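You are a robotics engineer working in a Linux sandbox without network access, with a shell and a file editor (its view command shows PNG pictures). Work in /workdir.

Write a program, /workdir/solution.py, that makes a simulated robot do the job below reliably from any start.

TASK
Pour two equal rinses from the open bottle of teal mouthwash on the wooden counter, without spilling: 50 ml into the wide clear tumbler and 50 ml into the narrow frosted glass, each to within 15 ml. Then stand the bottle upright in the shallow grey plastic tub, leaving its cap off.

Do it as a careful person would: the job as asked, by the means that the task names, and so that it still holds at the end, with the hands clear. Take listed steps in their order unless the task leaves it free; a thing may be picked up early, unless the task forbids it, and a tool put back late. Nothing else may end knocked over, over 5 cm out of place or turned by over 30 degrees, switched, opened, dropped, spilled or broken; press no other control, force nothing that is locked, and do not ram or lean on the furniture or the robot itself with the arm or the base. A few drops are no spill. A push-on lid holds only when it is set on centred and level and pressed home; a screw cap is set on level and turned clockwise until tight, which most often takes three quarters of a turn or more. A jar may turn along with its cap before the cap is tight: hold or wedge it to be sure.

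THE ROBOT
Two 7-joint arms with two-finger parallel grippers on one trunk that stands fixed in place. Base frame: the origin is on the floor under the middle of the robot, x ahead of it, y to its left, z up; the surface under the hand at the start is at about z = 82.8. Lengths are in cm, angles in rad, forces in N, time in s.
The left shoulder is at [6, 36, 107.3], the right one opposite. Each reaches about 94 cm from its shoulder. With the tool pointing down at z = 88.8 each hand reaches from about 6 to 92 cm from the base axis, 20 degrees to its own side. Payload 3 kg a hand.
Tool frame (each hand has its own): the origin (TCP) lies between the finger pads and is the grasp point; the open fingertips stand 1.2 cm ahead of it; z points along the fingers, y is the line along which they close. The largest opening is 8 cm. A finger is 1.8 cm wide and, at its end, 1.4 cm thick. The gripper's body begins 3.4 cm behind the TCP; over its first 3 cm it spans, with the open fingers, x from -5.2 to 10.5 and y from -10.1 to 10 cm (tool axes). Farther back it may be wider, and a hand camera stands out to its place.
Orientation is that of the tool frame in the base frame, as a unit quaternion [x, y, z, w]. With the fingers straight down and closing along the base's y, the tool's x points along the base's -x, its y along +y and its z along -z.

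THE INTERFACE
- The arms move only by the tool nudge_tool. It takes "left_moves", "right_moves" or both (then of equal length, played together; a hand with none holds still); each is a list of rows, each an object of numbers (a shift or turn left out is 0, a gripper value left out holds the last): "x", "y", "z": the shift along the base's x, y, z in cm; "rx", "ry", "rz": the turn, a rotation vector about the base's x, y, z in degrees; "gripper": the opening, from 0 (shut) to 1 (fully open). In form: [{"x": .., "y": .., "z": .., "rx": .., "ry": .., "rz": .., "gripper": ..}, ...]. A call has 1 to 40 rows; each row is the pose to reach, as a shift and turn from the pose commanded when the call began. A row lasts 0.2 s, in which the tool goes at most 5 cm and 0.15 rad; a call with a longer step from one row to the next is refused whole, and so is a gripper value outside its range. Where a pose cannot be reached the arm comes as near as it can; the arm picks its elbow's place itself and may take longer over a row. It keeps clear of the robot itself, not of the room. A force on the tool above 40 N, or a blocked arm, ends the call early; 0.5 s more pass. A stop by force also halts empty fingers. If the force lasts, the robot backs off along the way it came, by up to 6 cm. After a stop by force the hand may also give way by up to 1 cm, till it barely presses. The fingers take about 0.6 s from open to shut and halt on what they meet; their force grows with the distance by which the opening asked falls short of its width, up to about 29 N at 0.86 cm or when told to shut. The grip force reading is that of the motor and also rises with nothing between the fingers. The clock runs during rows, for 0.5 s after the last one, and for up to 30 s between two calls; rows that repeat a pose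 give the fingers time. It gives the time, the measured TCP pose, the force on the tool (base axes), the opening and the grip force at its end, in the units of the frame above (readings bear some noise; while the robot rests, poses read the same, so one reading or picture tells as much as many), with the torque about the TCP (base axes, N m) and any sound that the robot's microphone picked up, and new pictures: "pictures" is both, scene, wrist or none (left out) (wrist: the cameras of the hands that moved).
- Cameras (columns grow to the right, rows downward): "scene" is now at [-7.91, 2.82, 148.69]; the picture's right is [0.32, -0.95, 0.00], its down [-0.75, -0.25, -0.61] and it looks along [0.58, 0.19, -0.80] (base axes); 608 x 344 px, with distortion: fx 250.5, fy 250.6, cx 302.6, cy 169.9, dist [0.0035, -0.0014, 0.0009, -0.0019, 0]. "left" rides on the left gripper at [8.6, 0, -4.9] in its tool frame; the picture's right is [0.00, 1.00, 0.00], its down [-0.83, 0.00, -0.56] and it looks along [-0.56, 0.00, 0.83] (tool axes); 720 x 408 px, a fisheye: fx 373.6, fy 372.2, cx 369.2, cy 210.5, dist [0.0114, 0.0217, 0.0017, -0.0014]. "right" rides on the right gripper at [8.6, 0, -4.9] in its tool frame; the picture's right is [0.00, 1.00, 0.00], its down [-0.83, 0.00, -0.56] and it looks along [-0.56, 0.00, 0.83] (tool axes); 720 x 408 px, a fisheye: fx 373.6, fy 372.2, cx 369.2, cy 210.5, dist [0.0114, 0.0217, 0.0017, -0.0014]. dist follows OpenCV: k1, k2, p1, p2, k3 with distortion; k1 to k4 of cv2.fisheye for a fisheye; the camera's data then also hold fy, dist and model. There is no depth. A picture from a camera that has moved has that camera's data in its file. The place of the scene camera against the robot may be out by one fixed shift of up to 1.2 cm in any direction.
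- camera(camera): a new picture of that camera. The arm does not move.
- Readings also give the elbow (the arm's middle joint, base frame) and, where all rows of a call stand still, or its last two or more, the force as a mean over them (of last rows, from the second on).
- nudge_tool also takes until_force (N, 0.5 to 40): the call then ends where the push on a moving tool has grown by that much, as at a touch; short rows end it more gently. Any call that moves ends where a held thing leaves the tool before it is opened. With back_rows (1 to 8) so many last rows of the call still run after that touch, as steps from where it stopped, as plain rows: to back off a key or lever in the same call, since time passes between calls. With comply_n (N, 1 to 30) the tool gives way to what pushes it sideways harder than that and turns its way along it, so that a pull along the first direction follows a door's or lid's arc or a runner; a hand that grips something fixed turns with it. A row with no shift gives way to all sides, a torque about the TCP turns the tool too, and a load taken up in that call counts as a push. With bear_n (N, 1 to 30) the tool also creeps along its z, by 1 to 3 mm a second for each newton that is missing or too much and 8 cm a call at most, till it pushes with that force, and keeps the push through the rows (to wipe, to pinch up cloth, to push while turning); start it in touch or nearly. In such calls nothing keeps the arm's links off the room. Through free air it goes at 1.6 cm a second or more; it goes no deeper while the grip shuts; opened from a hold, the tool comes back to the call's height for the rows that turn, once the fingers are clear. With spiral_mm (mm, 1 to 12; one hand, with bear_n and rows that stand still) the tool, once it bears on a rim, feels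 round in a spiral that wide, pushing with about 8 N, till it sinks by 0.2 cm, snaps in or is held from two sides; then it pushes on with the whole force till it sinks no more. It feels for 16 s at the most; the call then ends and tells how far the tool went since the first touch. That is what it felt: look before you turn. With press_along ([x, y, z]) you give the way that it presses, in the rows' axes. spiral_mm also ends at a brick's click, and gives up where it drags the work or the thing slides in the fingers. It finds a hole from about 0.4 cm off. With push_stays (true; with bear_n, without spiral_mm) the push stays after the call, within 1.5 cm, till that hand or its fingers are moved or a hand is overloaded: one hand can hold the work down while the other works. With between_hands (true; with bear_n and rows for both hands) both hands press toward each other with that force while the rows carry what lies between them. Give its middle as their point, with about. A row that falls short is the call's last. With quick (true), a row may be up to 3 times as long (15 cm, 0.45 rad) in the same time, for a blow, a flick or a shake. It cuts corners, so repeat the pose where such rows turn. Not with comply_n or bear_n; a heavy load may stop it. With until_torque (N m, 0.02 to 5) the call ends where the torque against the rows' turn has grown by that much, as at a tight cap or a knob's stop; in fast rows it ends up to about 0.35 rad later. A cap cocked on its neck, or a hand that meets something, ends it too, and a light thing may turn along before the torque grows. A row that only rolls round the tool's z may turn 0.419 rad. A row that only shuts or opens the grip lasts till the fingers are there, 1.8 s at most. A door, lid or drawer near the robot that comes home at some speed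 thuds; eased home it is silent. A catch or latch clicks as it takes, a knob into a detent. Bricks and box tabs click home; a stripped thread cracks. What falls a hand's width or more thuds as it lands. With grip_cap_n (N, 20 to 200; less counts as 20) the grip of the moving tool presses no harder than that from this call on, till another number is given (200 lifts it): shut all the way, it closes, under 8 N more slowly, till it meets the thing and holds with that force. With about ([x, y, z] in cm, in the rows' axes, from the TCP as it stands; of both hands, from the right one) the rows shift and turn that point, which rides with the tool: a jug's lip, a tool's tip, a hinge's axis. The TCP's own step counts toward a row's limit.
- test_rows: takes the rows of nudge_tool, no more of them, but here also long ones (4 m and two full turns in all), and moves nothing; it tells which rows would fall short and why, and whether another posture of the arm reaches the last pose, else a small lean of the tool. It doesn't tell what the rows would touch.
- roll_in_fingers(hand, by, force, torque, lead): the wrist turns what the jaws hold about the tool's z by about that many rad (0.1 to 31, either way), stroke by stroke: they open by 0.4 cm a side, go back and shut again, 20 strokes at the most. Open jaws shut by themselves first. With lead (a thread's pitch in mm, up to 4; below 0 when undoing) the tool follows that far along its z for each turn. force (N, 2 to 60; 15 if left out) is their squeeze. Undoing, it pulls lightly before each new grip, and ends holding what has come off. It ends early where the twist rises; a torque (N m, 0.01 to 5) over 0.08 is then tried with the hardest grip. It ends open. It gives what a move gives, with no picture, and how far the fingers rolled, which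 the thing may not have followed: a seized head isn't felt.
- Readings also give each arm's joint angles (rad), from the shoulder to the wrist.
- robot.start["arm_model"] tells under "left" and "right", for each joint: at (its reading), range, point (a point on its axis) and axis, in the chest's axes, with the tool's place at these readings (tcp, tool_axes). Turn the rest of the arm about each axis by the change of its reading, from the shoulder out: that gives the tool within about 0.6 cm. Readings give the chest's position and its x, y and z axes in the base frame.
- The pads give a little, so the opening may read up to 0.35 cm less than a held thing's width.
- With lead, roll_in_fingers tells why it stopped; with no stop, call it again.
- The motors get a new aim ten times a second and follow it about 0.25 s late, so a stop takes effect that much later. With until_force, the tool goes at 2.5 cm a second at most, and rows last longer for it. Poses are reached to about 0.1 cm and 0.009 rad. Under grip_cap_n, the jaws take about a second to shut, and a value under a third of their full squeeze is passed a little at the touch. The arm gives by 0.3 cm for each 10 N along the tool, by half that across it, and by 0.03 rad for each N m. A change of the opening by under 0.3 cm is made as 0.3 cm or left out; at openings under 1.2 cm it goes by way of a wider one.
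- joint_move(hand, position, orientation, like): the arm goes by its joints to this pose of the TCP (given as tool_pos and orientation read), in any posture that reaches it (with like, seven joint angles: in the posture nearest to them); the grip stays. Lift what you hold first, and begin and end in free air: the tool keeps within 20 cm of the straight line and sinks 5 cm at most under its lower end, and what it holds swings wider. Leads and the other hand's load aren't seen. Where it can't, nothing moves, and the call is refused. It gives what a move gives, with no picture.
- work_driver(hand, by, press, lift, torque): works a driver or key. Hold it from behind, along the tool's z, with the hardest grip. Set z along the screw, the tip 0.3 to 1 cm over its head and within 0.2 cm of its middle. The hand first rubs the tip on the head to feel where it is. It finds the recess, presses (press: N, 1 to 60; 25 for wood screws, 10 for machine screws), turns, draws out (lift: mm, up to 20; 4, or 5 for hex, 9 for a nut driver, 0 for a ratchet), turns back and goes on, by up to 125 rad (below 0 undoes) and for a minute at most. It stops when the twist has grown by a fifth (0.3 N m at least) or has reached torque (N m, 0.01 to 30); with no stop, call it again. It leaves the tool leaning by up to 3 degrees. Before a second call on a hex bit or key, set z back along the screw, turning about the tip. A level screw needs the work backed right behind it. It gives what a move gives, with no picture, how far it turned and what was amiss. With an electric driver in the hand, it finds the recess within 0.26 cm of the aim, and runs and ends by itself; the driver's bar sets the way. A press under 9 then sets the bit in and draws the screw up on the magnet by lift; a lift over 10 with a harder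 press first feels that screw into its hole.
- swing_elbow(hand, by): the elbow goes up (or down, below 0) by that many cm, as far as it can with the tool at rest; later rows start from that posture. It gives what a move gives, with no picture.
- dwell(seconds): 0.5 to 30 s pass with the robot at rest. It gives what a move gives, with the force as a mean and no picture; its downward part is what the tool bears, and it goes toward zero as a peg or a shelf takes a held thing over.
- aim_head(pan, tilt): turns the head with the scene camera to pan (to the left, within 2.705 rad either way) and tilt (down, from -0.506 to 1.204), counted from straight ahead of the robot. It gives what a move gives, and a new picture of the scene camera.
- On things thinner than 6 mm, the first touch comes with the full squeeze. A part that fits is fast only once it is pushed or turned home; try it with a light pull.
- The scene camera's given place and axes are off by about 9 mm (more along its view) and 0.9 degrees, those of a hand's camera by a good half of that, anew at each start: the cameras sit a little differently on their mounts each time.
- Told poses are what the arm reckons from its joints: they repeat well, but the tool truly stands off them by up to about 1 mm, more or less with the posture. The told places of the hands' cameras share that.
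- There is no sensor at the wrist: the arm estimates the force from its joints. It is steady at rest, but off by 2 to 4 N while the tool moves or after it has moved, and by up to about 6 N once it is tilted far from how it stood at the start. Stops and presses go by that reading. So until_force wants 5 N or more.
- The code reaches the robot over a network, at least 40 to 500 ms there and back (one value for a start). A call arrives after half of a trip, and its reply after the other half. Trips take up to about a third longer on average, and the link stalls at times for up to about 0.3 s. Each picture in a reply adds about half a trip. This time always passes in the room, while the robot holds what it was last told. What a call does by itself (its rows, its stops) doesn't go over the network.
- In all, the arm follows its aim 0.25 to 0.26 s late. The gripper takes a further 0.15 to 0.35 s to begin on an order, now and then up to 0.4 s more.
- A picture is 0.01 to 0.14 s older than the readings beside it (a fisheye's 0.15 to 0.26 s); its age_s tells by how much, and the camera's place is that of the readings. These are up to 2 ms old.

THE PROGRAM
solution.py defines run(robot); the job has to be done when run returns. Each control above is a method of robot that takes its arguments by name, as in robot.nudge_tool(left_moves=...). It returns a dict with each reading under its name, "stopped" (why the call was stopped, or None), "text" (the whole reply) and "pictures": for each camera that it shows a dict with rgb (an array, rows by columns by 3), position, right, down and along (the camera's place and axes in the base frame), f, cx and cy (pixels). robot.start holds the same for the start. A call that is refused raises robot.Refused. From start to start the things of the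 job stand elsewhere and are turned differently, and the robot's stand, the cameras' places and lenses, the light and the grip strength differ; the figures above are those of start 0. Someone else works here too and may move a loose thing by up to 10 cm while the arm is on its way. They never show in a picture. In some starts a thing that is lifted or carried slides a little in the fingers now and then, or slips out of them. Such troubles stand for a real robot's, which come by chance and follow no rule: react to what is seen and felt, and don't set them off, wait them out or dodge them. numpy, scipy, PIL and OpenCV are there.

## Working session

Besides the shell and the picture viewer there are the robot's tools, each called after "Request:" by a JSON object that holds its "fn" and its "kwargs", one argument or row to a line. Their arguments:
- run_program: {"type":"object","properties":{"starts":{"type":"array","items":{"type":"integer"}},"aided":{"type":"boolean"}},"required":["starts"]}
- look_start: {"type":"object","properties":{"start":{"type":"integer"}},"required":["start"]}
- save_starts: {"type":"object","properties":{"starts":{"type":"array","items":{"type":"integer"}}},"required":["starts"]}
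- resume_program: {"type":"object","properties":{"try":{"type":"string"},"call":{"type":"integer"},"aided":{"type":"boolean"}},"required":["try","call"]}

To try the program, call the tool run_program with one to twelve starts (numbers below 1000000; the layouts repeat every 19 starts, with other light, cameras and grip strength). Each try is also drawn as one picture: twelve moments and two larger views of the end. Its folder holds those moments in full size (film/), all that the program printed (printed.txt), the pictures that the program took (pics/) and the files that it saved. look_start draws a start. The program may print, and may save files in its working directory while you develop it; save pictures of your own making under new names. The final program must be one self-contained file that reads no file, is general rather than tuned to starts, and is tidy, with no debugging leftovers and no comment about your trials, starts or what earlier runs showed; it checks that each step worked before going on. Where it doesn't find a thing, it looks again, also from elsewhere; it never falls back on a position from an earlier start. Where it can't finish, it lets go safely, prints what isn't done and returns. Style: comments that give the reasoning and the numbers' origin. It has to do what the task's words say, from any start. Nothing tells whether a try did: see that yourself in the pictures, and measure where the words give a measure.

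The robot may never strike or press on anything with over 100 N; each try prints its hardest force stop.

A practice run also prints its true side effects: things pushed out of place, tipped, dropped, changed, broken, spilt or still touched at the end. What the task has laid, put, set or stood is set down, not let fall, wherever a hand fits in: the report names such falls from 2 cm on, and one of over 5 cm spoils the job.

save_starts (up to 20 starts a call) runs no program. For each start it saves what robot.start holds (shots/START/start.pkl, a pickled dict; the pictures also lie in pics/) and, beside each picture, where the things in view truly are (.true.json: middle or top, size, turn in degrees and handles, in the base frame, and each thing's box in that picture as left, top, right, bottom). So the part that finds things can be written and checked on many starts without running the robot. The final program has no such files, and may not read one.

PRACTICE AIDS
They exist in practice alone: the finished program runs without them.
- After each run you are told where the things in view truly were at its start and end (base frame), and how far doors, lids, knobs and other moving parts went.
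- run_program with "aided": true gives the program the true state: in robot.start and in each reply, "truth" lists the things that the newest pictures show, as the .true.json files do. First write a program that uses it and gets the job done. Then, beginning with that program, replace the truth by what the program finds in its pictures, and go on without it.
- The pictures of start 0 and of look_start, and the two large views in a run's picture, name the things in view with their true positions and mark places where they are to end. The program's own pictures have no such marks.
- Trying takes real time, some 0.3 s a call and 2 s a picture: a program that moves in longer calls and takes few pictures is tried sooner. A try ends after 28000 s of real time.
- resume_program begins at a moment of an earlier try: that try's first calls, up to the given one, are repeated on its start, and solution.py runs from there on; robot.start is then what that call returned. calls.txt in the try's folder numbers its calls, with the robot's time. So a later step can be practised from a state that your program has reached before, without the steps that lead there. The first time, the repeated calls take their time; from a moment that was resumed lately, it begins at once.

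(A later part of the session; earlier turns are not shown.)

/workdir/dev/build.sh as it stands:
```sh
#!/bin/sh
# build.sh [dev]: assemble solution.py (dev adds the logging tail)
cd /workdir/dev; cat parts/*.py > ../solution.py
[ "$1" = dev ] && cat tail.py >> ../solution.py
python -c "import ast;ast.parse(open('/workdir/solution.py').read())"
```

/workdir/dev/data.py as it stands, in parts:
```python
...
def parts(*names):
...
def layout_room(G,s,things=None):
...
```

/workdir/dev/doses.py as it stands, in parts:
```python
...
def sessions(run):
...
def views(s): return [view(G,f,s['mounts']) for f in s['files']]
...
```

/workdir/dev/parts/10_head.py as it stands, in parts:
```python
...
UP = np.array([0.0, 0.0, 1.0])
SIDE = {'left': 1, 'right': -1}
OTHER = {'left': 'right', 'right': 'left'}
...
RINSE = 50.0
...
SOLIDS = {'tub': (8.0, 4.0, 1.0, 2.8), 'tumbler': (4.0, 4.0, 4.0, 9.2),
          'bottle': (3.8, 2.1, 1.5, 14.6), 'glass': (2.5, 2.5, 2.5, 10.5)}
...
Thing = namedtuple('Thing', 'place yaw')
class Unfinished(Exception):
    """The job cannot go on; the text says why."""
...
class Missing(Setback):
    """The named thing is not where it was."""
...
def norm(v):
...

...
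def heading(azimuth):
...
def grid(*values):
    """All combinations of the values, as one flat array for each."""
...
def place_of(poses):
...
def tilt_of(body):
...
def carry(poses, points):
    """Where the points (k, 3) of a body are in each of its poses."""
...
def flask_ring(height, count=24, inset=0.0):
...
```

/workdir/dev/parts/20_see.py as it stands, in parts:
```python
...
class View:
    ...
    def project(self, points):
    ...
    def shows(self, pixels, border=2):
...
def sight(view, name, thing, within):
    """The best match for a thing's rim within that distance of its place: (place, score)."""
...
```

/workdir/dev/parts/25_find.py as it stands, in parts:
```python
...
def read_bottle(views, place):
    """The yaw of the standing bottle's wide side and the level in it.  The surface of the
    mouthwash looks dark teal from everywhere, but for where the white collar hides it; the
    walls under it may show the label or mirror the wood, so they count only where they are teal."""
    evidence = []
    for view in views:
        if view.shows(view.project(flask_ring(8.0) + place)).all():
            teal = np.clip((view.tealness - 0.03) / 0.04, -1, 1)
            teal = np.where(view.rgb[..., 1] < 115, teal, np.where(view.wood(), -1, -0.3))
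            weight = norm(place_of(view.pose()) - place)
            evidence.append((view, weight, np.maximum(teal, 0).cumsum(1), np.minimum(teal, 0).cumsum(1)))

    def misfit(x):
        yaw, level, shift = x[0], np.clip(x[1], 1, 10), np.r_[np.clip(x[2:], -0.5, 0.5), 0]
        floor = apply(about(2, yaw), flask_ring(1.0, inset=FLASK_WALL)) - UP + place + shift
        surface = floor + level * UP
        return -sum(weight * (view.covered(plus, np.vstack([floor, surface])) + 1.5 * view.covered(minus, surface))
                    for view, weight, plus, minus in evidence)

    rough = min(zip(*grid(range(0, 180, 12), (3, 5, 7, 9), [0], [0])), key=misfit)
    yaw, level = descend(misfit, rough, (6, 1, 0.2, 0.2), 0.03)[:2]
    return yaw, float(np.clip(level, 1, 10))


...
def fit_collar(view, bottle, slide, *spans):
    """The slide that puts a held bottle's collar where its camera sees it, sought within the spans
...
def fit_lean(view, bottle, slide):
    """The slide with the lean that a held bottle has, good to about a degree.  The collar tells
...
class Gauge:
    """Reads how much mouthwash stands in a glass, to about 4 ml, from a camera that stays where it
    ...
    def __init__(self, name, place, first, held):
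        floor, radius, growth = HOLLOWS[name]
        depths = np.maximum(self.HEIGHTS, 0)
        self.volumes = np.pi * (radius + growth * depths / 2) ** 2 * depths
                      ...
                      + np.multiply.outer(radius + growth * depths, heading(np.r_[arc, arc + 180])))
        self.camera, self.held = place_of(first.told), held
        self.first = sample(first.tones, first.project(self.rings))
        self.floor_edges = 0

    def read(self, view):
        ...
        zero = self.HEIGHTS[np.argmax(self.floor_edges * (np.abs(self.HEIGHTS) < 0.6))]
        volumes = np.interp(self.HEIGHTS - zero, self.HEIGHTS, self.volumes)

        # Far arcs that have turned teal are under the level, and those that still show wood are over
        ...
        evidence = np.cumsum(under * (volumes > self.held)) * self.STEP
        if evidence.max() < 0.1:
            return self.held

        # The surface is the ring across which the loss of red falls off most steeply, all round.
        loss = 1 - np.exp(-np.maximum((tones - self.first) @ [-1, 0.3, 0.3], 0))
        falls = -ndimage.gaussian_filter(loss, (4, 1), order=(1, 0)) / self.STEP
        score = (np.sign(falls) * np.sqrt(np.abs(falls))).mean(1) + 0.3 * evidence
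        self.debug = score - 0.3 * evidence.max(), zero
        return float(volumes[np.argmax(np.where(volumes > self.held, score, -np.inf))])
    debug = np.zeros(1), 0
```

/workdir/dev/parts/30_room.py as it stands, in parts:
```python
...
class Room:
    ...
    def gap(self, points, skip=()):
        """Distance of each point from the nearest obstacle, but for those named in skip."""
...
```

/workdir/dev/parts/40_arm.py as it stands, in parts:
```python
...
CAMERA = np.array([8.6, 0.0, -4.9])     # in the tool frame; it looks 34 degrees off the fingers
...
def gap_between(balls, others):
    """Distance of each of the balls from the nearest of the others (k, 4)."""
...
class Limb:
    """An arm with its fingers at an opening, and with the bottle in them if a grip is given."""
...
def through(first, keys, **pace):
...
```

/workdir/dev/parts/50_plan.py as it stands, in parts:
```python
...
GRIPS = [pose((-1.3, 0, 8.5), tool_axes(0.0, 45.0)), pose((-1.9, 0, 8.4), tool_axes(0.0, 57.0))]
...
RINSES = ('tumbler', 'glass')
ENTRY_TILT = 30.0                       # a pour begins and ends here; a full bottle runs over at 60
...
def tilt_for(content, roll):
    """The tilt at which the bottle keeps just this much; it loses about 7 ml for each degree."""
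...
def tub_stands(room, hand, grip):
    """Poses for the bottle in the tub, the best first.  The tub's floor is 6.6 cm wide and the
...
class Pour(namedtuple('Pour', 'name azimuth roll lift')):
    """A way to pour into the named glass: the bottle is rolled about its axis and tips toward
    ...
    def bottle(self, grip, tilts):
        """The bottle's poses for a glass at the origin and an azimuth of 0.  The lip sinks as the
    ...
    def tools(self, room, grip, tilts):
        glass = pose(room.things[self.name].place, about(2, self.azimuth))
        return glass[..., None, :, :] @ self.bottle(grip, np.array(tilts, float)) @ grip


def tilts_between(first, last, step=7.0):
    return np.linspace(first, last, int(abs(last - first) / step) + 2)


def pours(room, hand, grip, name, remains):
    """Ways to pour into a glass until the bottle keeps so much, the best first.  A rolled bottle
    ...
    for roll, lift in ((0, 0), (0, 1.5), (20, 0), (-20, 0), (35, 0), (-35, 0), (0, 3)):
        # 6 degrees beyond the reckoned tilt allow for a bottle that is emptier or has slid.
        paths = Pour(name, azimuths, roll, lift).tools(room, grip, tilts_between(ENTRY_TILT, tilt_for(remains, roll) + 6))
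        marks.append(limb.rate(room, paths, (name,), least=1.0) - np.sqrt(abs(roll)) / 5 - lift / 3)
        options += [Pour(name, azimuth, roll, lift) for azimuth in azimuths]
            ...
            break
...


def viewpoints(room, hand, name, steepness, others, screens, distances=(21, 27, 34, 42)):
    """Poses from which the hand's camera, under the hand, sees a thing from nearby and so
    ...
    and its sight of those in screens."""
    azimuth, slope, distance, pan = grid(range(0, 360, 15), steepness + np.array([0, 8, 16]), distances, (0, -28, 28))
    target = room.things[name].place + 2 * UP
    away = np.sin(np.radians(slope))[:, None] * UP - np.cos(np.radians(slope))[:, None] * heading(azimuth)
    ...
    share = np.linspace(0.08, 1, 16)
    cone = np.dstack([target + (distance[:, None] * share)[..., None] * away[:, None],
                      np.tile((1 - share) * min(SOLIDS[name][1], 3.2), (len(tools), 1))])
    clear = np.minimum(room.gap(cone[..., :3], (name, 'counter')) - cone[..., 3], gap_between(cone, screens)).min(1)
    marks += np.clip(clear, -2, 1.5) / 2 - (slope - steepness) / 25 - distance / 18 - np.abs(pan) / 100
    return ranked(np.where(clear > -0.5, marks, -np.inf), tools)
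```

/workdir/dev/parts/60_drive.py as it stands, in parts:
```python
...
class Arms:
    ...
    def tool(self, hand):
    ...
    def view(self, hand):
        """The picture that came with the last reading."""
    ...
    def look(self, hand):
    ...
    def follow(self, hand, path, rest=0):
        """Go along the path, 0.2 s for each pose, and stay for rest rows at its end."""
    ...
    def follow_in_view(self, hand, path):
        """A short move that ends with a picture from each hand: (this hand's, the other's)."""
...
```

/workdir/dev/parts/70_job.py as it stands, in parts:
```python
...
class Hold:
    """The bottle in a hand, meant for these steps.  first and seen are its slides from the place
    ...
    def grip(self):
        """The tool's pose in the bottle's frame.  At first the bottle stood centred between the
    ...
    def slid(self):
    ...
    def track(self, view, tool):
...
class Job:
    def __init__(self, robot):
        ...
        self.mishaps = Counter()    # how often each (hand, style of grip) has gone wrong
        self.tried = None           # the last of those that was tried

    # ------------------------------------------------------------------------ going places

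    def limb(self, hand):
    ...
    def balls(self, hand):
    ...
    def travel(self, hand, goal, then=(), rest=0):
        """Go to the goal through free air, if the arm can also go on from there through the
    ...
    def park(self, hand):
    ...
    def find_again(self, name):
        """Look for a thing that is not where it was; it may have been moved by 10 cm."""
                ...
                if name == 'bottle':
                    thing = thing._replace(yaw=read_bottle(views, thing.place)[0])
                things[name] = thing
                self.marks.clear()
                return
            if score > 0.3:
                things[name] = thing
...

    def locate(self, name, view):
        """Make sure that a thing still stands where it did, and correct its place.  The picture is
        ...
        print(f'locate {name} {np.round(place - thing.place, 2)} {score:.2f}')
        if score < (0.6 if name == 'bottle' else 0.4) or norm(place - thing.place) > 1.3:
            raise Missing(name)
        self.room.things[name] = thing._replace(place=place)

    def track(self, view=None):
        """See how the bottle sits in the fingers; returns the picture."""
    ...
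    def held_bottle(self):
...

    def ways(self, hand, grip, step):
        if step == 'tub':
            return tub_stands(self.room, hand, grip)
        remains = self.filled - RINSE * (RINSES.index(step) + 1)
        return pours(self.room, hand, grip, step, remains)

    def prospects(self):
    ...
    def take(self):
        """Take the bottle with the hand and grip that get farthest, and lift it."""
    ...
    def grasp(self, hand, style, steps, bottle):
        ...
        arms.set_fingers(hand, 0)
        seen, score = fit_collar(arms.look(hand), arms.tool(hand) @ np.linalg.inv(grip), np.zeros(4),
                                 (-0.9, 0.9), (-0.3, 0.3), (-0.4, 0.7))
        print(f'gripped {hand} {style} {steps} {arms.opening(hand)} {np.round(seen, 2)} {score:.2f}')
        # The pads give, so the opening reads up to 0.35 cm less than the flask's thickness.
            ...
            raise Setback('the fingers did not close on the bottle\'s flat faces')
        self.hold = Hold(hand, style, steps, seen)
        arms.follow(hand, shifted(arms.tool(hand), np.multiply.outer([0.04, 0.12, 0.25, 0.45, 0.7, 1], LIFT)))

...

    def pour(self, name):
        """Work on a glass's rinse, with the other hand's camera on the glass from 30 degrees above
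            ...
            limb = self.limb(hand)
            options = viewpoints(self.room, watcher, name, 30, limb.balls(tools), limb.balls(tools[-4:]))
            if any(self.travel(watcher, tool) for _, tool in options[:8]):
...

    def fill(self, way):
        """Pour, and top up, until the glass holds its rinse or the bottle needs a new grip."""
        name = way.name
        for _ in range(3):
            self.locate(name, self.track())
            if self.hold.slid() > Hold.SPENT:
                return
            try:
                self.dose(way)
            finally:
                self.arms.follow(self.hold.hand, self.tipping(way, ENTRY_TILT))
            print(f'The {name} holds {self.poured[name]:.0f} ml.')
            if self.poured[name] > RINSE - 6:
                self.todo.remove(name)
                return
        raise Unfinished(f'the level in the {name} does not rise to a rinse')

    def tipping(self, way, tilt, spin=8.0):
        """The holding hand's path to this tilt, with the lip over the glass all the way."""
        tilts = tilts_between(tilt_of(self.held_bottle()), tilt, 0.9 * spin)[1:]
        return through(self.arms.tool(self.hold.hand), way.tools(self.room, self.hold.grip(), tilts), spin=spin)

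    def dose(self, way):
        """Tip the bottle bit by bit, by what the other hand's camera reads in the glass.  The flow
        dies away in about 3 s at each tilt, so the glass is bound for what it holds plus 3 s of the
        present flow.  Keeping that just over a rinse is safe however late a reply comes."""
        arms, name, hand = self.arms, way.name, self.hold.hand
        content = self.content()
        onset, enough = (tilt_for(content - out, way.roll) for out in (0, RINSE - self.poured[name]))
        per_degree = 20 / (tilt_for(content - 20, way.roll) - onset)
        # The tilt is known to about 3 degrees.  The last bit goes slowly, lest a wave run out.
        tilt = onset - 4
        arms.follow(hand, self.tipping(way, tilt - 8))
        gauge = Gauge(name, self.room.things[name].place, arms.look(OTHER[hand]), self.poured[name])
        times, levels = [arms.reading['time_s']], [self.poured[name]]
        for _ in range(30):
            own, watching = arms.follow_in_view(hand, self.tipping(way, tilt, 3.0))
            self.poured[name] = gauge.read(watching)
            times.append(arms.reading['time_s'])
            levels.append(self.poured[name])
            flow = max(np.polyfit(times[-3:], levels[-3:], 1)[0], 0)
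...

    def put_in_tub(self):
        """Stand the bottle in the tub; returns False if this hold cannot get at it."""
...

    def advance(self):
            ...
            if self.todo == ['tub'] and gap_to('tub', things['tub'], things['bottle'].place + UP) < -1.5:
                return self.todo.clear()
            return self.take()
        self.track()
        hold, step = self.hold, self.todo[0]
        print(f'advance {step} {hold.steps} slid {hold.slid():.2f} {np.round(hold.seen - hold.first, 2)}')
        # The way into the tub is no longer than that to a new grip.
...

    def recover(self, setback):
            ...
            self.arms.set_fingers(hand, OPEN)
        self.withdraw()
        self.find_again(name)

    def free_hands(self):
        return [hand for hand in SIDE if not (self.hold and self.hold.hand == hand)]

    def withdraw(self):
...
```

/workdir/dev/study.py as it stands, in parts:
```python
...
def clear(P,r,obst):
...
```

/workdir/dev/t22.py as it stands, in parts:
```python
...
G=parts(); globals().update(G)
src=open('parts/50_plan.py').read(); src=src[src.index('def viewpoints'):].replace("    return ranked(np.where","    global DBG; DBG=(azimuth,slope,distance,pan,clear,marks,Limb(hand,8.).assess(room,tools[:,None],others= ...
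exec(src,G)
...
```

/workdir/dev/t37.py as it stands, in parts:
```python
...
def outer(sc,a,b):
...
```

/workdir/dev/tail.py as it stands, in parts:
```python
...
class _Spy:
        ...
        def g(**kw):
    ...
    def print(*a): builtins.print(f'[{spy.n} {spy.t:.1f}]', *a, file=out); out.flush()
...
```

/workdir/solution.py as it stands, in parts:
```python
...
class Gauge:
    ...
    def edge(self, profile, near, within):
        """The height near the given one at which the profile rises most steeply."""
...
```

```bash
cd /workdir/dev; python - <<'E'
p='parts/25_find.py'; s=open(p).read()
s=s.replace("""    for view in views:
        if view.shows(view.project(flask_ring(8.0) + place)).all():
""","""    for view in views:
        in_sight = sight(view, 'bottle', Thing(place, 0.0), 1.0)[1] > 0.4
        if in_sight and view.shows(view.project(flask_ring(8.0) + place)).all():
""")
s=s.replace("""        self.camera, self.held = place_of(first.told), held
""","""        self.held = held
""")
s=s.replace("""        volumes = np.interp(self.HEIGHTS - zero, self.HEIGHTS, self.volumes)
""","""        # A surface that was just poured on reads 0.08 cm higher than it settles.
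        volumes = np.interp(self.HEIGHTS - zero - 0.08, self.HEIGHTS, self.volumes)
""")
s=s.replace("""        score = (np.sign(falls) * np.sqrt(np.abs(falls))).mean(1) + 0.3 * evidence
        self.debug = score - 0.3 * evidence.max(), zero
        return float(volumes[np.argmax(np.where(volumes > self.held, score, -np.inf))])
    debug = np.zeros(1), 0
""","""        edge = (np.sign(falls) * np.sqrt(np.abs(falls))).mean(1) * (volumes > self.held)
        best = np.argmax(edge + 0.3 * evidence)
        # A surface scores 0.3 to 0.8, a stream with drops on the wall about 0.1.
        return float(volumes[best]) if edge[best] > 0.15 else self.held
""")
s=s.replace("""        if evidence.max() < 0.1:
            return self.held

""","""        if evidence.max() < 0.1:
            return self.held

""")
open(p,'w').write(s)

p='parts/50_plan.py'; s=open(p).read()
s=s.replace("target = room.things[name].place + 2 * UP","target = room.things[name].place + 3 * UP")
s=s.replace("""    cone = np.dstack([target + (distance[:, None] * share)[..., None] * away[:, None],
                      np.tile((1 - share) * min(SOLIDS[name][1], 3.2), (len(tools), 1))])
""","""    cone = np.dstack([target + (distance[:, None] * share)[..., None] * away[:, None],
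                      np.tile((1 - share) * 3.5, (len(tools), 1))])
""")
s=s.replace("""    marks += np.clip(clear, -2, 1.5) / 2 - (slope - steepness) / 25 - distance / 18 - np.abs(pan) / 100
""","""    # Bare wood is the best ground to see mouthwash against.
    ground = np.clip(room.gap(target - 2 * UP + 9 * heading(azimuth), ('counter', name)), 0, 3)
    marks += np.clip(clear, -2, 1.5) / 2 + ground / 8 - (slope - steepness) / 25 - distance / 18 - np.abs(pan) / 100
""")
open(p,'w').write(s)

p='parts/70_job.py'; s=open(p).read()
s=s.replace("limb.balls(tools[-4:]))","limb.balls(tools[-5:]))")
a=s.index("    def fill(self, way):"); b=s.index("    def put_in_tub(self):")
s=s[:a]+'''    def fill(self, way):
        """Pour, and top up, until the glass holds its rinse or the bottle needs a new grip."""
        arms, name, hand = self.arms, way.name, self.hold.hand
        self.locate(name, self.track())
        try:
            arms.follow(hand, self.tipping(way, tilt_for(self.content(), way.roll) - 12))
            gauge = Gauge(name, self.room.things[name].place, arms.look(OTHER[hand]), self.poured[name])
            for _ in range(4):
                self.track()
                if self.hold.slid() > Hold.SPENT:
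                    return
                self.dose(way, gauge)
                print(f'The {name} holds {self.poured[name]:.0f} ml.')
                if self.poured[name] > RINSE - 7:
                    self.todo.remove(name)
                    return
            raise Unfinished(f'the level in the {name} does not rise to a rinse')
        finally:
            arms.follow(hand, self.tipping(way, ENTRY_TILT))

    def tipping(self, way, tilt, spin=8.0):
        """The holding hand's path to this tilt, with the lip over the glass all the way."""
        tilts = tilts_between(tilt_of(self.held_bottle()), tilt, 0.9 * spin)[1:]
        return through(self.arms.tool(self.hold.hand), way.tools(self.room, self.hold.grip(), tilts), spin=spin)

    def dose(self, way, gauge):
        """Tip the bottle bit by bit, by what the other hand's camera reads in the glass.  The flow
        dies away in about 3 s at each tilt, so the glass is bound for what it holds plus 3 s of the
        present flow.  Keeping that just over a rinse is safe however late a reply comes."""
        arms, name, hand = self.arms, way.name, self.hold.hand
        content = self.content()
        onset, enough = (tilt_for(content - out, way.roll) for out in (0, RINSE - self.poured[name]))
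        per_degree = 20 / (tilt_for(content - 20, way.roll) - onset)
        # The stream starts about 3 degrees past the reckoned onset, which is sure to 3 degrees.
        tilt = onset - 3
        times, levels = [arms.reading['time_s']], [self.poured[name]]
        for _ in range(30):
            own, watching = arms.follow_in_view(hand, self.tipping(way, tilt, 3.0))
            self.poured[name] = max(gauge.read(watching), levels[-1])
            times.append(arms.reading['time_s'])
            levels.append(self.poured[name])
            flow = np.polyfit(times[-3:], levels[-3:], 1)[0]
            print(f'{name} tilt {tilt:.1f} (onset {onset:.1f}) level {levels[-1]:.1f} flow {flow:.1f} slid {self.hold.slid():.2f}')
            # Stop now if that comes nearer to a rinse than after another round.  What runs out
            # until the bottle is tipped back is about a third of what a round brings.
            if levels[-1] + 0.8 * flow * (times[-1] - times[-2]) > RINSE:
                break
            self.track(own)
            tilt = tilt_of(self.held_bottle()) + np.clip(0.5 * (RINSE + 7 - levels[-1] - 3 * flow) / per_degree, -2, 2)
            if tilt > enough + 10 or self.hold.slid() > Hold.SPENT:
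                break
        arms.follow(hand, self.tipping(way, tilt - 12), rest=3)
        self.poured[name] = gauge.read(arms.look(OTHER[hand]))

'''+s[b:]
s=s.replace("""        self.tried = None           # the last of those that was tried
""","""        self.tried = None           # the last of those that was tried
        self.half_hidden = set()    # things that a picture missed, though a search found them unmoved
""")
s=s.replace("""                    thing = thing._replace(yaw=read_bottle(views, thing.place)[0])
                things[name] = thing
""","""                    thing = thing._replace(yaw=read_bottle(views, thing.place)[0])
                elif norm(thing.place - things[name].place) < 0.7 and missed:
                    self.half_hidden.add(name)
                things[name] = thing
""")
s=s.replace("""        if score < (0.6 if name == 'bottle' else 0.4) or norm(place - thing.place) > 1.3:
            raise Missing(name)
        self.room.things[name] = thing._replace(place=place)
""","""        if score > (0.6 if name == 'bottle' else 0.4) and norm(place - thing.place) < 1.3:
            self.room.things[name] = thing._replace(place=place)
        elif name not in self.half_hidden:
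            raise Missing(name)
""")
s=s.replace("""        seen, score = fit_collar(arms.look(hand), arms.tool(hand) @ np.linalg.inv(grip), np.zeros(4),
                                 (-0.9, 0.9), (-0.3, 0.3), (-0.4, 0.7))
""","""        view, held = arms.look(hand), arms.tool(hand) @ np.linalg.inv(grip)
        seen, score = fit_collar(view, held, np.zeros(4), (-0.9, 0.9), (-0.3, 0.3), (-0.4, 0.7))
""")
s=s.replace("self.hold = Hold(hand, style, steps, seen)","self.hold = Hold(hand, style, steps, fit_lean(view, held, seen))")
s=s.replace("""                return self.todo.clear()
            return self.take()
""","""                self.todo.clear()
            else:
                self.take()
            return
""")
# half_hidden is decided in recover
s=s.replace("""                elif norm(thing.place - things[name].place) < 0.7 and missed:
                    self.half_hidden.add(name)
""","")
s=s.replace("""        self.withdraw()
        self.find_again(name)
""","""        self.withdraw()
        before = self.room.things[name].place
        self.find_again(name)
        if isinstance(setback, Missing) and name != 'bottle' and norm(self.room.things[name].place - before) < 0.7:
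            self.half_hidden.add(name)
""")
open(p,'w').write(s)
E
cat > t30.py <<'E'
from doses import *
ref=pickle.load(open('ref.pkl','rb')); own='own' in sys.argv
for d in sorted(glob.glob('/workdir/runs/'+sys.argv[1])):
    run=d.split('/')[-1]; S=sessions(run); g=None; last_r=0
    for i,s in enumerate(S):
        V=views(s)
        if i==0 or S[i-1]['name']!=s['name'] or norm(place_of(V[0].told)-cam)>.5: g=Gauge(s['name'],s['place'],V[0],s['held']); line=f"{run[9:]:>2} {s['name'][0]} "
        else:
            line='      '
            if own: g=Gauge(s['name'],s['place'],V[0],last_r)
        cam=place_of(V[0].told); R=[g.read(v) for v in V[1:]]; last_r=R[-1]
        last=i+1==len(S) or S[i+1]['name']!=s['name']
        print(line+' '.join(f'{r:.0f}' for r in R[-12:]),f"TRUE {ref.get((run,s['name']),-1):.0f}" if last else '')
E
python t30.py '011*' > /tmp/a.txt & python t30.py '011*' own > /tmp/b.txt; wait; paste /tmp/a.txt /tmp/b.txt | expand -t 55
```

```text
 0 t 0 0 0 0 0 22 33 37 41                              0 t 0 0 0 0 0 22 33 37 41 
      43 43 42 41 41 42 46 48 TRUE 47                        41 41 41 41 41 41 46 48 TRUE 47
 0 g 0 0 0 2 6 14 23 33 42 44                           0 g 0 0 0 2 6 14 23 33 42 44 
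      44 44 44 44 44 44 44 47 48 TRUE 47                     44 44 44 44 44 44 44 47 48 TRUE 47
 1 t 0 0 0 0 0 20 31 37 46 46                           1 t 0 0 0 0 0 20 31 37 46 46 
      47 46 46 45 45 46 45 45 50 53 TRUE 49                  46 46 46 46 46 46 46 46 46 53 TRUE 49
 1 g 0 0 0 0 5 16 26 35 43 45                           1 g 0 0 0 0 5 16 26 35 43 45 
      44 45 45 45 45 45 45 45 49 51 TRUE 49                  45 45 45 45 45 45 45 45 49 51 TRUE 49
10 t 0 0 0 0 0 17 26 36 41 50 54 TRUE 56               10 t 0 0 0 0 0 17 26 36 41 50 54 TRUE 56
10 g 0 0 0 0 0 7 14 24 32 39 45 46 TRUE 49             10 g 0 0 0 0 0 7 14 24 32 39 45 46 TRUE 49
11 t 0 0 14 21 29 35 34 40 41 41 46 52 TRUE 50         11 t 0 0 14 21 29 35 34 40 41 41 46 52 TRUE 50
11 g 0 0 6 15 27 36 40 44 42 42 47 50 TRUE 49          11 g 0 0 6 15 27 36 40 44 42 42 47 50 TRUE 49
14 t 0 0 0 0 0                                         14 t 0 0 0 0 0 
      0 0 0 0 0 0 0                                          0 0 0 0 0 0 0 
      12 14 14 0 14 14 8 TRUE -1                             0 0 0 0 0 0 0 TRUE -1
 2 t 0 0 0 0 0 30 32                                    2 t 0 0 0 0 0 30 32 
      31 32 32 32 31 35 39 45 48 50 TRUE 49                  32 32 32 32 32 35 41 46 48 50 TRUE 49
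 2 g 0 0 0 0 0 9 16 26 33 39 43 43                      2 g 0 0 0 0 0 9 16 26 33 39 43 43 
      43 43 43 43 44 43 44 44 48 51 TRUE 50                  43 43 43 43 43 43 43 43 49 52 TRUE 50
 4 t 0 0 0 0 20 27 39 45 49 50 50 52 TRUE 58            4 t 0 0 0 0 20 27 39 45 49 50 50 52 TRUE 58
 4 g 0 0 0 0 0 8 14 27 39 44 44                         4 g 0 0 0 0 0 8 14 27 39 44 44 
      44 44 45 45 44 45 45 48 52 TRUE 52                     44 44 44 44 44 44 44 49 52 TRUE 52
 5 t 0 0 0 0 14 20 32 43 45                             5 t 0 0 0 0 14 20 32 43 45 
      46 45 45 43 44 45 45 46 49 53 53 TRUE 55               45 45 45 45 45 45 45 45 50 55 53 TRUE 55
 5 g 0 0 0 0 0 5 8 22 31 40 45 42                       5 g 0 0 0 0 0 5 8 22 31 40 45 42 
      43 43 43 43 43 43 43 43 43 46 TRUE 45                  42 42 42 42 42 42 42 42 42 42 TRUE 45
 6 t 0 0 0 0 12 23 34 45 46 50 55 TRUE 55               6 t 0 0 0 0 12 23 34 45 46 50 55 TRUE 55
 6 g 0 0 0 0 0 0 0 8 40 30 39 42                        6 g 0 0 0 0 0 0 0 8 40 30 39 42 
      44 42 43 43 43 43 43 43 43 48 52 TRUE 51               42 42 42 42 42 42 42 42 42 49 52 TRUE 51
 7 t 0 0 0 0 18 29 37 41                                7 t 0 0 0 0 18 29 37 41 
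      41 40 40 41 45 48 TRUE 47                              41 41 41 41 46 50 TRUE 47
 7 g 0 0 0 0 15 25 35 42 44                             7 g 0 0 0 0 15 25 35 42 44 
      44 45 45 46 45 45 46 48 51 TRUE 50                     44 44 44 44 44 44 44 48 52 TRUE 50
 8 t 0 0 0 17 29 41 45 47 46 46 53 56 TRUE 56           8 t 0 0 0 17 29 41 45 47 46 46 53 56 TRUE 56
 8 g 0 0 0 0 0 7 17 28 37 42 44                         8 g 0 0 0 0 0 7 17 28 37 42 44 
      44 44 44 44 44 44 45 45 44 48 51 TRUE 50               44 44 44 44 44 44 44 44 44 49 51 TRUE 50
 9 t 0 0 0 0 13 20 31 43 49 48                          9 t 0 0 0 0 13 20 31 43 49 48 
      49 50 49 49 48 47 48 48 48 51 56 TRUE 52               48 48 48 48 48 48 48 48 48 48 55 TRUE 52
 9 g 0 0 0 0 6 13 23 35 44 47 TRUE 50                   9 g 0 0 0 0 6 13 23 35 44 47 TRUE 50
```

```bash
cd /workdir/dev; cat > t39.py <<'E'
from data import *
G=parts(); globals().update(G)
for s in map(int,sys.argv[1:]):
    room=layout_room(G,s); line=f'{s:2d}'; room.things.pop('bottle')
    for h in SIDE:
        for name,rem in(('tumbler',140),('glass',90)):
            g=GRIPS[0]; p=pours(room,h,g,name,rem)
            if not p or p[0][0]<1.0: line+=f' |{h[0]}{name[0]}      --          '; continue
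            way=p[0][1]; tools=way.tools(room,g,tilts_between(30,tilt_for(rem,way.roll)+6)); limb=Limb(h,4.1,g)
            o=viewpoints(room,OTHER[h],name,30,limb.balls(tools),limb.balls(tools[-5:]))
            if not o: line+=f' |{h[0]}{name[0]}      NONE        '; continue
            cam=carry(o[0][1],CAMERA[None])[0]-room.things[name].place-3*UP
            line+=f' |{h[0]}{name[0]} n{len(o):3d} {o[0][0]:4.1f} d{norm(cam):.0f} s{np.degrees(np.arcsin(cam[2]/norm(cam))):.0f}'
    print(line)
E
python t39.py 0 1 2 3 4 5 6 7 8 9 > /tmp/a.txt & python t39.py 10 11 12 13 14 15 16 17 18 > /tmp/b.txt; wait; cat /tmp/a.txt /tmp/b.txt; ./build.sh dev; python lint.py
```

```text
 0 |lt n 23  0.8 d42 s30 |lg n  6  0.5 d42 s30 |rt n  2 -0.1 d42 s30 |rg      --          
 1 |lt n 20  1.0 d34 s30 |lg n 14  0.6 d42 s30 |rt n 10  0.5 d42 s30 |rg n 20  0.7 d42 s30
 2 |lt n  9  0.6 d42 s30 |lg      NONE         |rt n 28  0.8 d42 s30 |rg      --          
 3 |lt      NONE         |lg n 19  0.8 d42 s30 |rt n 12  0.8 d42 s30 |rg n 26  0.8 d42 s30
 4 |lt n  3 -0.4 d42 s30 |lg n 41  0.9 d34 s30 |rt      --           |rg n 31  0.8 d42 s30
 5 |lt n 17  1.0 d34 s30 |lg n 28 -0.2 d42 s30 |rt n 14  0.6 d42 s30 |rg n  9 -0.1 d34 s30
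 6 |lt n  4  0.1 d42 s30 |lg      --           |rt n  9  0.5 d42 s30 |rg n  3 -0.7 d42 s30
 7 |lt n 25  0.8 d42 s30 |lg n  6  0.8 d42 s30 |rt n  5  0.0 d42 s30 |rg n 23  0.8 d42 s30
 8 |lt n 12  0.5 d42 s30 |lg n 17  0.8 d42 s30 |rt n 13  0.8 d42 s30 |rg n  1 -0.1 d42 s30
 9 |lt n  6  0.4 d42 s30 |lg n  3 -0.1 d42 s30 |rt n  5  0.3 d42 s30 |rg      --          
10 |lt n 10  0.8 d42 s30 |lg      NONE         |rt n  7  0.4 d42 s30 |rg      --          
11 |lt n  6  0.4 d42 s30 |lg n 41  0.9 d34 s30 |rt      --           |rg n 12  0.7 d42 s30
12 |lt n 16  0.8 d42 s30 |lg n  9  0.6 d42 s30 |rt n  4 -0.2 d42 s30 |rg n 23  0.5 d42 s30
13 |lt n  3 -0.1 d42 s30 |lg n 48  0.5 d34 s30 |rt n 15  0.8 d42 s30 |rg n  1 -1.4 d42 s38
14 |lt n 21  0.8 d42 s30 |lg      --           |rt n 12  0.4 d42 s30 |rg      --          
15 |lt n 19  0.8 d42 s30 |lg n 30  0.8 d42 s30 |rt n 18  0.8 d42 s30 |rg n  2  0.3 d42 s30
16 |lt n 15  0.8 d42 s30 |lg n 10  0.8 d42 s30 |rt n 11  0.4 d42 s30 |rg n 39  1.0 d34 s30
17 |lt n  7  0.3 d42 s30 |lg n  9  0.1 d42 s30 |rt n 13  0.8 d42 s30 |rg n 12  0.7 d34 s30
18 |lt n  5  0.3 d42 s30 |lg n 14  0.6 d42 s30 |rt n  7  0.7 d42 s30 |rg n 27  0.8 d42 s30
unused local xy in misfit
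unused local wood_behind in __init__
unused local z in hand_balls
unused local s in survey_poses
unused local ends in stand_aside
attribute? roll
attribute? lift
attribute? azimuth
long 833 122
long 1302 131
1415 lines
```

```bash
cd /workdir/dev; python - <<'E'
p='parts/50_plan.py'; s=open(p).read()
s=s.replace("distances=(21, 27, 34, 42))","distances=(22, 28, 35, 42, 50))").replace("grid(range(0, 360, 15), steepness","grid(range(0, 360, 10), steepness").replace("np.where(clear > -0.5, marks","np.where(clear > -1.5, marks")
open(p,'w').write(s)
s=open('t39.py').read()
s=s.replace("            cam=carry","            cam=carry").replace("""s{np.degrees(np.arcsin(cam[2]/norm(cam))):.0f}'""","""s{np.degrees(np.arcsin(cam[2]/norm(cam))):.0f} c{gap_between(np.c_[room.things[name].place+3*UP+np.outer(np.linspace(.08,1,16),cam),(1-np.linspace(.08,1,16))*3.5],limb.balls(tools[-5:])).min():4.1f}'""")
open('t39.py','w').write(s)
E
time (python t39.py 0 1 2 3 4 5 6 7 8 9 > /tmp/a.txt & python t39.py 10 11 12 13 14 15 16 17 18 > /tmp/b.txt; wait); cat /tmp/a.txt /tmp/b.txt
```

```text
 0 |lt n 87  0.9 d35 s30 c 3.5 |lg n 44  0.7 d42 s30 c 1.7 |rt n 39  0.3 d50 s30 c 3.2 |rg      --          
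 1 |lt n 95  1.1 d35 s30 c 3.6 |lg n 77  0.7 d42 s30 c 2.1 |rt n 56  0.6 d42 s30 c 2.3 |rg n108  0.7 d42 s30 c 1.5
 2 |lt n 50  0.7 d42 s30 c 2.0 |lg n  9 -1.1 d50 s30 c-1.2 |rt n108  0.8 d42 s30 c 3.6 |rg      --          
 3 |lt n 21  0.1 d50 s30 c 1.0 |lg n104  0.8 d42 s30 c 3.6 |rt n 66  0.8 d42 s30 c 2.9 |rg n113  0.8 d42 s30 c 2.5
 4 |lt n 15 -0.4 d42 s30 c-0.3 |lg n152  1.0 d35 s30 c 3.4 |rt      --           |rg n137  0.8 d42 s30 c 3.9
 5 |lt n 77  1.1 d35 s30 c 2.9 |lg n134 -0.1 d42 s30 c 3.7 |rt n 78  0.6 d42 s30 c 3.5 |rg n 34 -0.2 d35 s30 c 3.8
 6 |lt n 35  0.1 d42 s30 c 1.1 |lg      --           |rt n 42  0.6 d42 s30 c 1.1 |rg n 55  0.2 d50 s30 c 2.4
 7 |lt n 88  0.8 d35 s30 c 3.5 |lg n 52  0.7 d42 s30 c 1.9 |rt n 49  0.3 d50 s30 c 3.6 |rg n110  0.8 d42 s30 c 3.4
 8 |lt n 61  0.5 d42 s30 c 2.7 |lg n 85  0.8 d42 s30 c 2.5 |rt n 70  0.8 d42 s30 c 3.1 |rg n 41  0.3 d50 s30 c 2.6
 9 |lt n 31  0.5 d42 s30 c 1.8 |lg n 21 -0.0 d42 s30 c 0.8 |rt n 27  0.5 d42 s30 c 1.8 |rg      --          
10 |lt n 52  0.8 d42 s30 c 2.3 |lg n 13 -1.1 d50 s30 c-1.4 |rt n 44  0.4 d42 s30 c 2.1 |rg      --          
11 |lt n 39  0.5 d42 s30 c 2.2 |lg n131  1.0 d35 s30 c 3.4 |rt      --           |rg n 88  0.7 d42 s30 c 3.3
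12 |lt n 92  0.8 d42 s30 c 3.5 |lg n 70  0.8 d42 s30 c 3.9 |rt n 37  0.2 d50 s30 c 1.2 |rg n 88  0.5 d42 s30 c 1.3
13 |lt n 51 -0.0 d35 s30 c 2.9 |lg n146  0.7 d35 s30 c 3.7 |rt n 75  0.8 d42 s30 c 3.5 |rg n 10 -0.4 d35 s30 c 3.7
14 |lt n 86  0.8 d42 s30 c 3.4 |lg      --           |rt n 67  0.5 d42 s30 c 3.7 |rg      --          
15 |lt n101  0.8 d42 s30 c 3.1 |lg n115  0.9 d35 s30 c 3.8 |rt n112  0.8 d42 s30 c 2.9 |rg n 39  0.3 d50 s30 c 2.2
16 |lt n 86  0.8 d42 s30 c 2.3 |lg n 60  0.8 d42 s30 c 2.8 |rt n 64  0.5 d42 s30 c 3.5 |rg n136  1.1 d35 s30 c 3.8
17 |lt n 53  0.5 d42 s30 c 3.1 |lg n 59  0.1 d42 s30 c 3.0 |rt n 79  0.8 d42 s30 c 3.5 |rg n 77  0.8 d35 s30 c 3.4
18 |lt n 33  0.4 d42 s30 c 2.0 |lg n 78  0.7 d42 s30 c 2.1 |rt n 45  0.7 d42 s30 c 2.6 |rg n113  0.8 d42 s30 c 3.0
real	0m17.053s
user	0m24.369s
sys	0m8.586s
```

```bash
cd /workdir/dev; cat > t40.py <<'E'
from data import *
import time
G=parts(); globals().update(G)
for s,h,name in ((2,'left','glass'),(10,'left','glass'),(14,'left','glass'),(4,'left','tumbler'),(13,'right','glass'),(6,'right','glass')):
  for g in GRIPS:
    room=layout_room(G,s); room.things.pop('bottle'); rem=90 if name=='glass' else 140; line=f'{s:2d} {h[0]} {name[0]} {room.things[name].place[:2].round()}'
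    for m,way in pours(room,h,g,name,rem)[:7]:
        tools=way.tools(room,g,tilts_between(30,tilt_for(rem,way.roll)+6)); limb=Limb(h,4.1,g); t=time.time()
        o=viewpoints(room,OTHER[h],name,30,limb.balls(tools),limb.balls(tools[-5:]))
        line+=f' |{way.azimuth:.0f} r{way.roll} l{way.lift} {m:.1f} v{o[0][0] if o else -9:.1f}'
    print(line,f'{time.time()-t:.2f}s')
E
python t40.py
```

```text
 2 l g [76. 22.] |70 r0 l0 1.9 v-1.1 |80 r0 l0 1.9 v-1.1 |60 r0 l0 1.7 v-0.5 |90 r0 l0 1.7 v-0.8 |50 r0 l0 1.4 v-0.3 |100 r0 l0 1.3 v-0.5 0.14s
 2 l g [76. 22.] |80 r0 l0 1.9 v-0.5 |70 r0 l0 1.8 v-0.9 |90 r0 l0 1.8 v-0.4 |100 r0 l0 1.7 v-0.2 |60 r0 l0 1.5 v-0.5 |110 r0 l0 1.5 v0.1 |120 r0 l0 1.2 v0.1 0.14s
10 l g [76. 12.] |70 r0 l0 1.8 v-1.1 |60 r0 l0 1.7 v-0.4 |80 r0 l0 1.5 v-0.4 |50 r0 l0 1.4 v0.3 0.19s
10 l g [76. 12.] |70 r0 l0 1.8 v-0.3 |80 r0 l0 1.6 v-0.1 |60 r0 l0 1.6 v-0.0 |90 r0 l0 1.4 v0.1 0.18s
14 l g [79. -2.] |60 r-35 l0 0.7 v-0.5 |50 r-35 l0 0.6 v0.2 |70 r-35 l0 0.6 v-0.6 |60 r-20 l0 0.4 v-0.3 |40 r-35 l0 0.3 v0.7 |80 r-35 l0 0.2 v-0.4 0.20s
14 l g [79. -2.] |60 r-35 l0 0.5 v-0.5 |70 r-35 l0 0.4 v-0.3 |50 r-35 l0 0.2 v0.2 |80 r-35 l0 0.2 v-0.1 0.20s
 4 l t [76.  1.] |60 r-20 l0 1.0 v-0.4 |50 r-20 l0 1.0 v0.1 |40 r-20 l0 0.8 v0.4 |70 r-20 l0 0.8 v-1.0 |40 r-35 l0 0.8 v0.5 |50 r-35 l0 0.7 v0.2 |60 r-35 l0 0.7 v-0.3 0.20s
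 4 l t [76.  1.] |60 r-20 l0 0.9 v-0.4 |80 r-35 l0 0.7 v-0.3 |60 r-35 l0 0.7 v-0.3 |70 r-35 l0 0.7 v-0.5 |70 r-20 l0 0.7 v-0.4 |50 r-35 l0 0.6 v0.2 |90 r-35 l0 0.6 v0.0 0.20s
13 r g [60.  3.] |340 r0 l0 1.8 v-0.4 |350 r0 l0 1.8 v-0.4 |0 r0 l0 1.6 v-0.8 |330 r0 l0 1.6 v-1.2 |170 r0 l0 1.4 v-0.0 |10 r0 l0 1.4 v-1.3 |180 r0 l0 1.4 v0.2 0.27s
13 r g [60.  3.] |330 r0 l0 1.6 v-0.6 |340 r0 l0 1.6 v-0.5 |350 r0 l0 1.4 v-0.5 |320 r0 l0 1.3 v-0.9 |200 r0 l0 0.1 v0.2 |210 r0 l0 -0.1 v0.0 |220 r0 l0 -0.3 v-0.3 0.29s
 6 r g [76. -8.] |110 r0 l0 1.2 v0.2 |110 r0 l1.5 0.8 v0.2 |330 r35 l0 0.6 v0.3 |320 r20 l0 0.5 v-0.1 |330 r20 l0 0.4 v0.1 |320 r35 l0 0.3 v0.2 |70 r-35 l0 0.3 v-0.5 0.19s
 6 r g [76. -8.] |110 r0 l1.5 0.6 v0.1 |250 r20 l0 0.3 v0.2 |260 r20 l0 0.3 v0.2 |110 r0 l3 0.3 v0.1 |320 r35 l0 0.2 v0.2 |250 r35 l0 0.1 v-0.4 |330 r35 l0 0.0 v0.3 0.21s
```

```bash
cd /workdir/dev; python - <<'E'
p='parts/70_job.py'; s=open(p).read()
a=s.index("    def pour(self, name):"); b=s.index("    def fill(self, way):")
s=s[:a]+'''    def pour_plans(self, name):
        """Ways to pour with this hold, by how well they can be done and watched: each with the
        holding hand's poses, and with poses from which the other hand's camera sees the glass."""
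        hand, grip = self.hold.hand, self.hold.grip()
        limb, plans = self.limb(hand), []
        for mark, way in self.ways(hand, grip, name)[:12]:
            tools = way.sweep(self.room, grip, self.remains(name))
            options = viewpoints(self.room, OTHER[hand], name, 30, limb.balls(tools), limb.balls(tools[-5:]))
            if options:
                plans.append((mark + 0.7 * options[0][0], way, tools, [tool for _, tool in options[:12]]))
        return [plan[1:] for plan in sorted(plans, key=lambda plan: -plan[0])]

    def pour(self, name):
        """Work on a glass's rinse; returns False if this hold cannot get at it."""
        hand, watcher = self.hold.hand, OTHER[self.hold.hand]
        self.park(watcher)
        for way, tools, lookouts in self.pour_plans(name):
            if self.travel(hand, tools[0], tools[1:], rest=1):
                self.locate(name, self.track())
                if self.hold.slid() > Hold.WORN:
                    return True
                if any(self.travel(watcher, tool) for tool in lookouts):
                    self.fill(way)
                    return True
        return False

'''+s[b:]
s=s.replace('''    def ways(self, hand, grip, step):
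        if step == 'tub':
            return tub_stands(self.room, hand, grip)
        remains = self.filled - RINSE * (RINSES.index(step) + 1)
        return pours(self.room, hand, grip, step, remains)
''','''    def remains(self, name):
        """What the bottle is to keep after the rinse in this glass."""
        return self.filled - RINSE * (RINSES.index(name) + 1)

    def ways(self, hand, grip, step):
        if step == 'tub':
            return tub_stands(self.room, hand, grip)
        return pours(self.room, hand, grip, step, self.remains(step))
''')
open(p,'w').write(s)
p='parts/50_plan.py'; s=open(p).read()
s=s.replace('''        return glass[..., None, :, :] @ self.bottle(grip, np.array(tilts, float)) @ grip
''','''        return glass[..., None, :, :] @ self.bottle(grip, np.array(tilts, float)) @ grip

    def sweep(self, room, grip, remains):
        """The hand's poses from the entry tilt until the bottle keeps so much, and for 6 degrees
        more: the flow lags behind the tilt, and the bottle may be emptier than it looked."""
        return self.tools(room, grip, tilts_between(ENTRY_TILT, tilt_for(remains, self.roll) + 6))
''')
s=s.replace('''        # 6 degrees beyond the reckoned tilt allow for a bottle that is emptier or has slid.
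        paths = Pour(name, azimuths, roll, lift).tools(room, grip, tilts_between(ENTRY_TILT, tilt_for(remains, roll) + 6))
''','''        paths = Pour(name, azimuths, roll, lift).sweep(room, grip, remains)
''')
open(p,'w').write(s)
E
./build.sh dev; python lint.py; cat /workdir/runs/011_start6/log.txt | sed -n '/advance glass/,/advance tub/p' | cut -c1-120; grep -h TEST /workdir/runs/011_*/log.txt | cut -c1-110 | head -40
```

```text
unused local xy in misfit
unused local wood_behind in __init__
unused local z in hand_balls
unused local s in survey_poses
unused local ends in stand_aside
attribute? azimuth
attribute? lift
attribute? roll
long 1311 131
1424 lines
[77 131.9] advance glass ['tumbler'] slid 0.22 [ 0.39  0.   -0.13  2.5 ]
[86 143.6] set down False [ 0.1  -0.13  0.75] [ 1.02  0.02 -0.44  7.  ]
[87 146.3]    STOP stopped in row 6 (left hand): the force on the tool changed by as much as was as
[88 146.3] set down True [-0.01 -0.07  0.18] [ 0.99  0.01 -0.41  7.  ]
[91 150.2] locate bottle [-0.11 -0.8   0.  ] 0.95
[96 159.7] locate bottle [ 0.18 -0.07  0.  ] 0.96
[99 164.1] gripped right 0 ['glass', 'tub'] 4.13 [ 0.04 -0.04  0.2   0.  ] 0.66
[101 166.7] advance glass ['glass', 'tub'] slid 0.21 [ 0.04  0.02 -0.22  0.5 ]
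[104 170.9] locate glass [-0.01 -0.16  0.  ] 0.81
[107 175.9] locate glass [-0.04 -0.02  0.  ] 0.84
[110 180.5] glass tilt 79.0 (onset 83.0) level 0.0 flow 0.0 zero -0.02 slid 0.21
[111 181.9] glass tilt 81.0 (onset 83.0) level 0.0 flow 0.0 zero -0.02 slid 0.53
[112 183.3] glass tilt 83.0 (onset 83.0) level 0.0 flow 0.0 zero -0.02 slid 0.54
[113 184.7] glass tilt 85.0 (onset 83.0) level 0.0 flow 0.0 zero -0.02 slid 0.54
[114 186.1] glass tilt 87.0 (onset 83.0) level 0.0 flow 0.0 zero -0.02 slid 0.51
[115 187.5] glass tilt 89.0 (onset 83.0) level 0.0 flow 0.0 zero -0.02 slid 0.52
[116 188.9] glass tilt 91.0 (onset 83.0) level 0.0 flow 0.0 zero -0.02 slid 0.55
[117 190.3] glass tilt 93.0 (onset 83.0) level 0.0 flow 0.0 zero 0.00 slid 0.53
[118 191.8] glass tilt 95.0 (onset 83.0) level 5.1 flow 1.8 zero 0.14 slid 0.55
[119 193.2] glass tilt 97.0 (onset 83.0) level 12.1 flow 4.1 zero 0.14 slid 0.50
[120 194.6] glass tilt 99.0 (onset 83.0) level 29.1 flow 8.6 zero 0.14 slid 0.53
[121 196.0] glass tilt 99.2 (onset 83.0) level 37.1 flow 8.9 zero 0.14 slid 0.52
[124 200.9] The glass holds 41 ml.
[125 200.9] locate glass [0.01 0.02 0.  ] 0.74
[128 206.1] glass tilt 84.9 (onset 88.9) level 41.3 flow 0.0 zero 0.02 slid 0.41
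[129 207.5] glass tilt 86.0 (onset 88.9) level 41.3 flow 0.0 zero 0.02 slid 0.51
[130 208.9] glass tilt 87.1 (onset 88.9) level 41.3 flow 0.0 zero 0.02 slid 0.46
[131 210.4] glass tilt 88.2 (onset 88.9) level 41.3 flow 0.0 zero 0.04 slid 0.45
[132 211.8] glass tilt 89.3 (onset 88.9) level 41.3 flow 0.0 zero 0.04 slid 0.44
[133 213.2] glass tilt 90.4 (onset 88.9) level 41.3 flow 0.0 zero 0.04 slid 0.44
[134 214.6] glass tilt 91.5 (onset 88.9) level 41.3 flow 0.0 zero 0.04 slid 0.48
[135 216.1] glass tilt 92.6 (onset 88.9) level 41.3 flow 0.0 zero 0.04 slid 0.44
[136 217.5] glass tilt 93.7 (onset 88.9) level 41.3 flow 0.0 zero 0.04 slid 0.41
[137 218.9] glass tilt 94.8 (onset 88.9) level 50.9 flow 3.4 zero -0.08 slid 0.41
[140 223.9] The glass holds 54 ml.
[141 223.9] advance tub ['glass', 'tub'] slid 0.37 [-0.38 -0.01 -0.26 -3.  ]
[99 176.1]    TEST (row 6: joint 7 at its end (1 is at the shoulder); short by 0.8 cm and 0.157 rad; another p
[100 176.1]    TEST (row 6: joint 7 at its end (1 is at the shoulder); short by 0.8 cm and 0.157 rad; another 
[101 176.1]    TEST (row 6: joint 7 at its end (1 is at the shoulder); short by 1.0 cm and 0.175 rad; another 
[102 176.1]    TEST (row 6: joint 7 at its end (1 is at the shoulder); short by 1.0 cm and 0.175 rad; another 
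[52 99.1]    TEST (row 7: joint 7 at its end (1 is at the shoulder); short by 0.7 cm and 0.157 rad; another po
[53 99.1]    TEST (row 7: joint 7 at its end (1 is at the shoulder); short by 0.7 cm and 0.157 rad; another po
[54 99.1]    TEST (row 7: joint 7 at its end (1 is at the shoulder); short by 0.5 cm and 0.14 rad; another pos
[55 99.1]    TEST (row 7: joint 7 at its end (1 is at the shoulder); short by 0.5 cm and 0.14 rad; another pos
```

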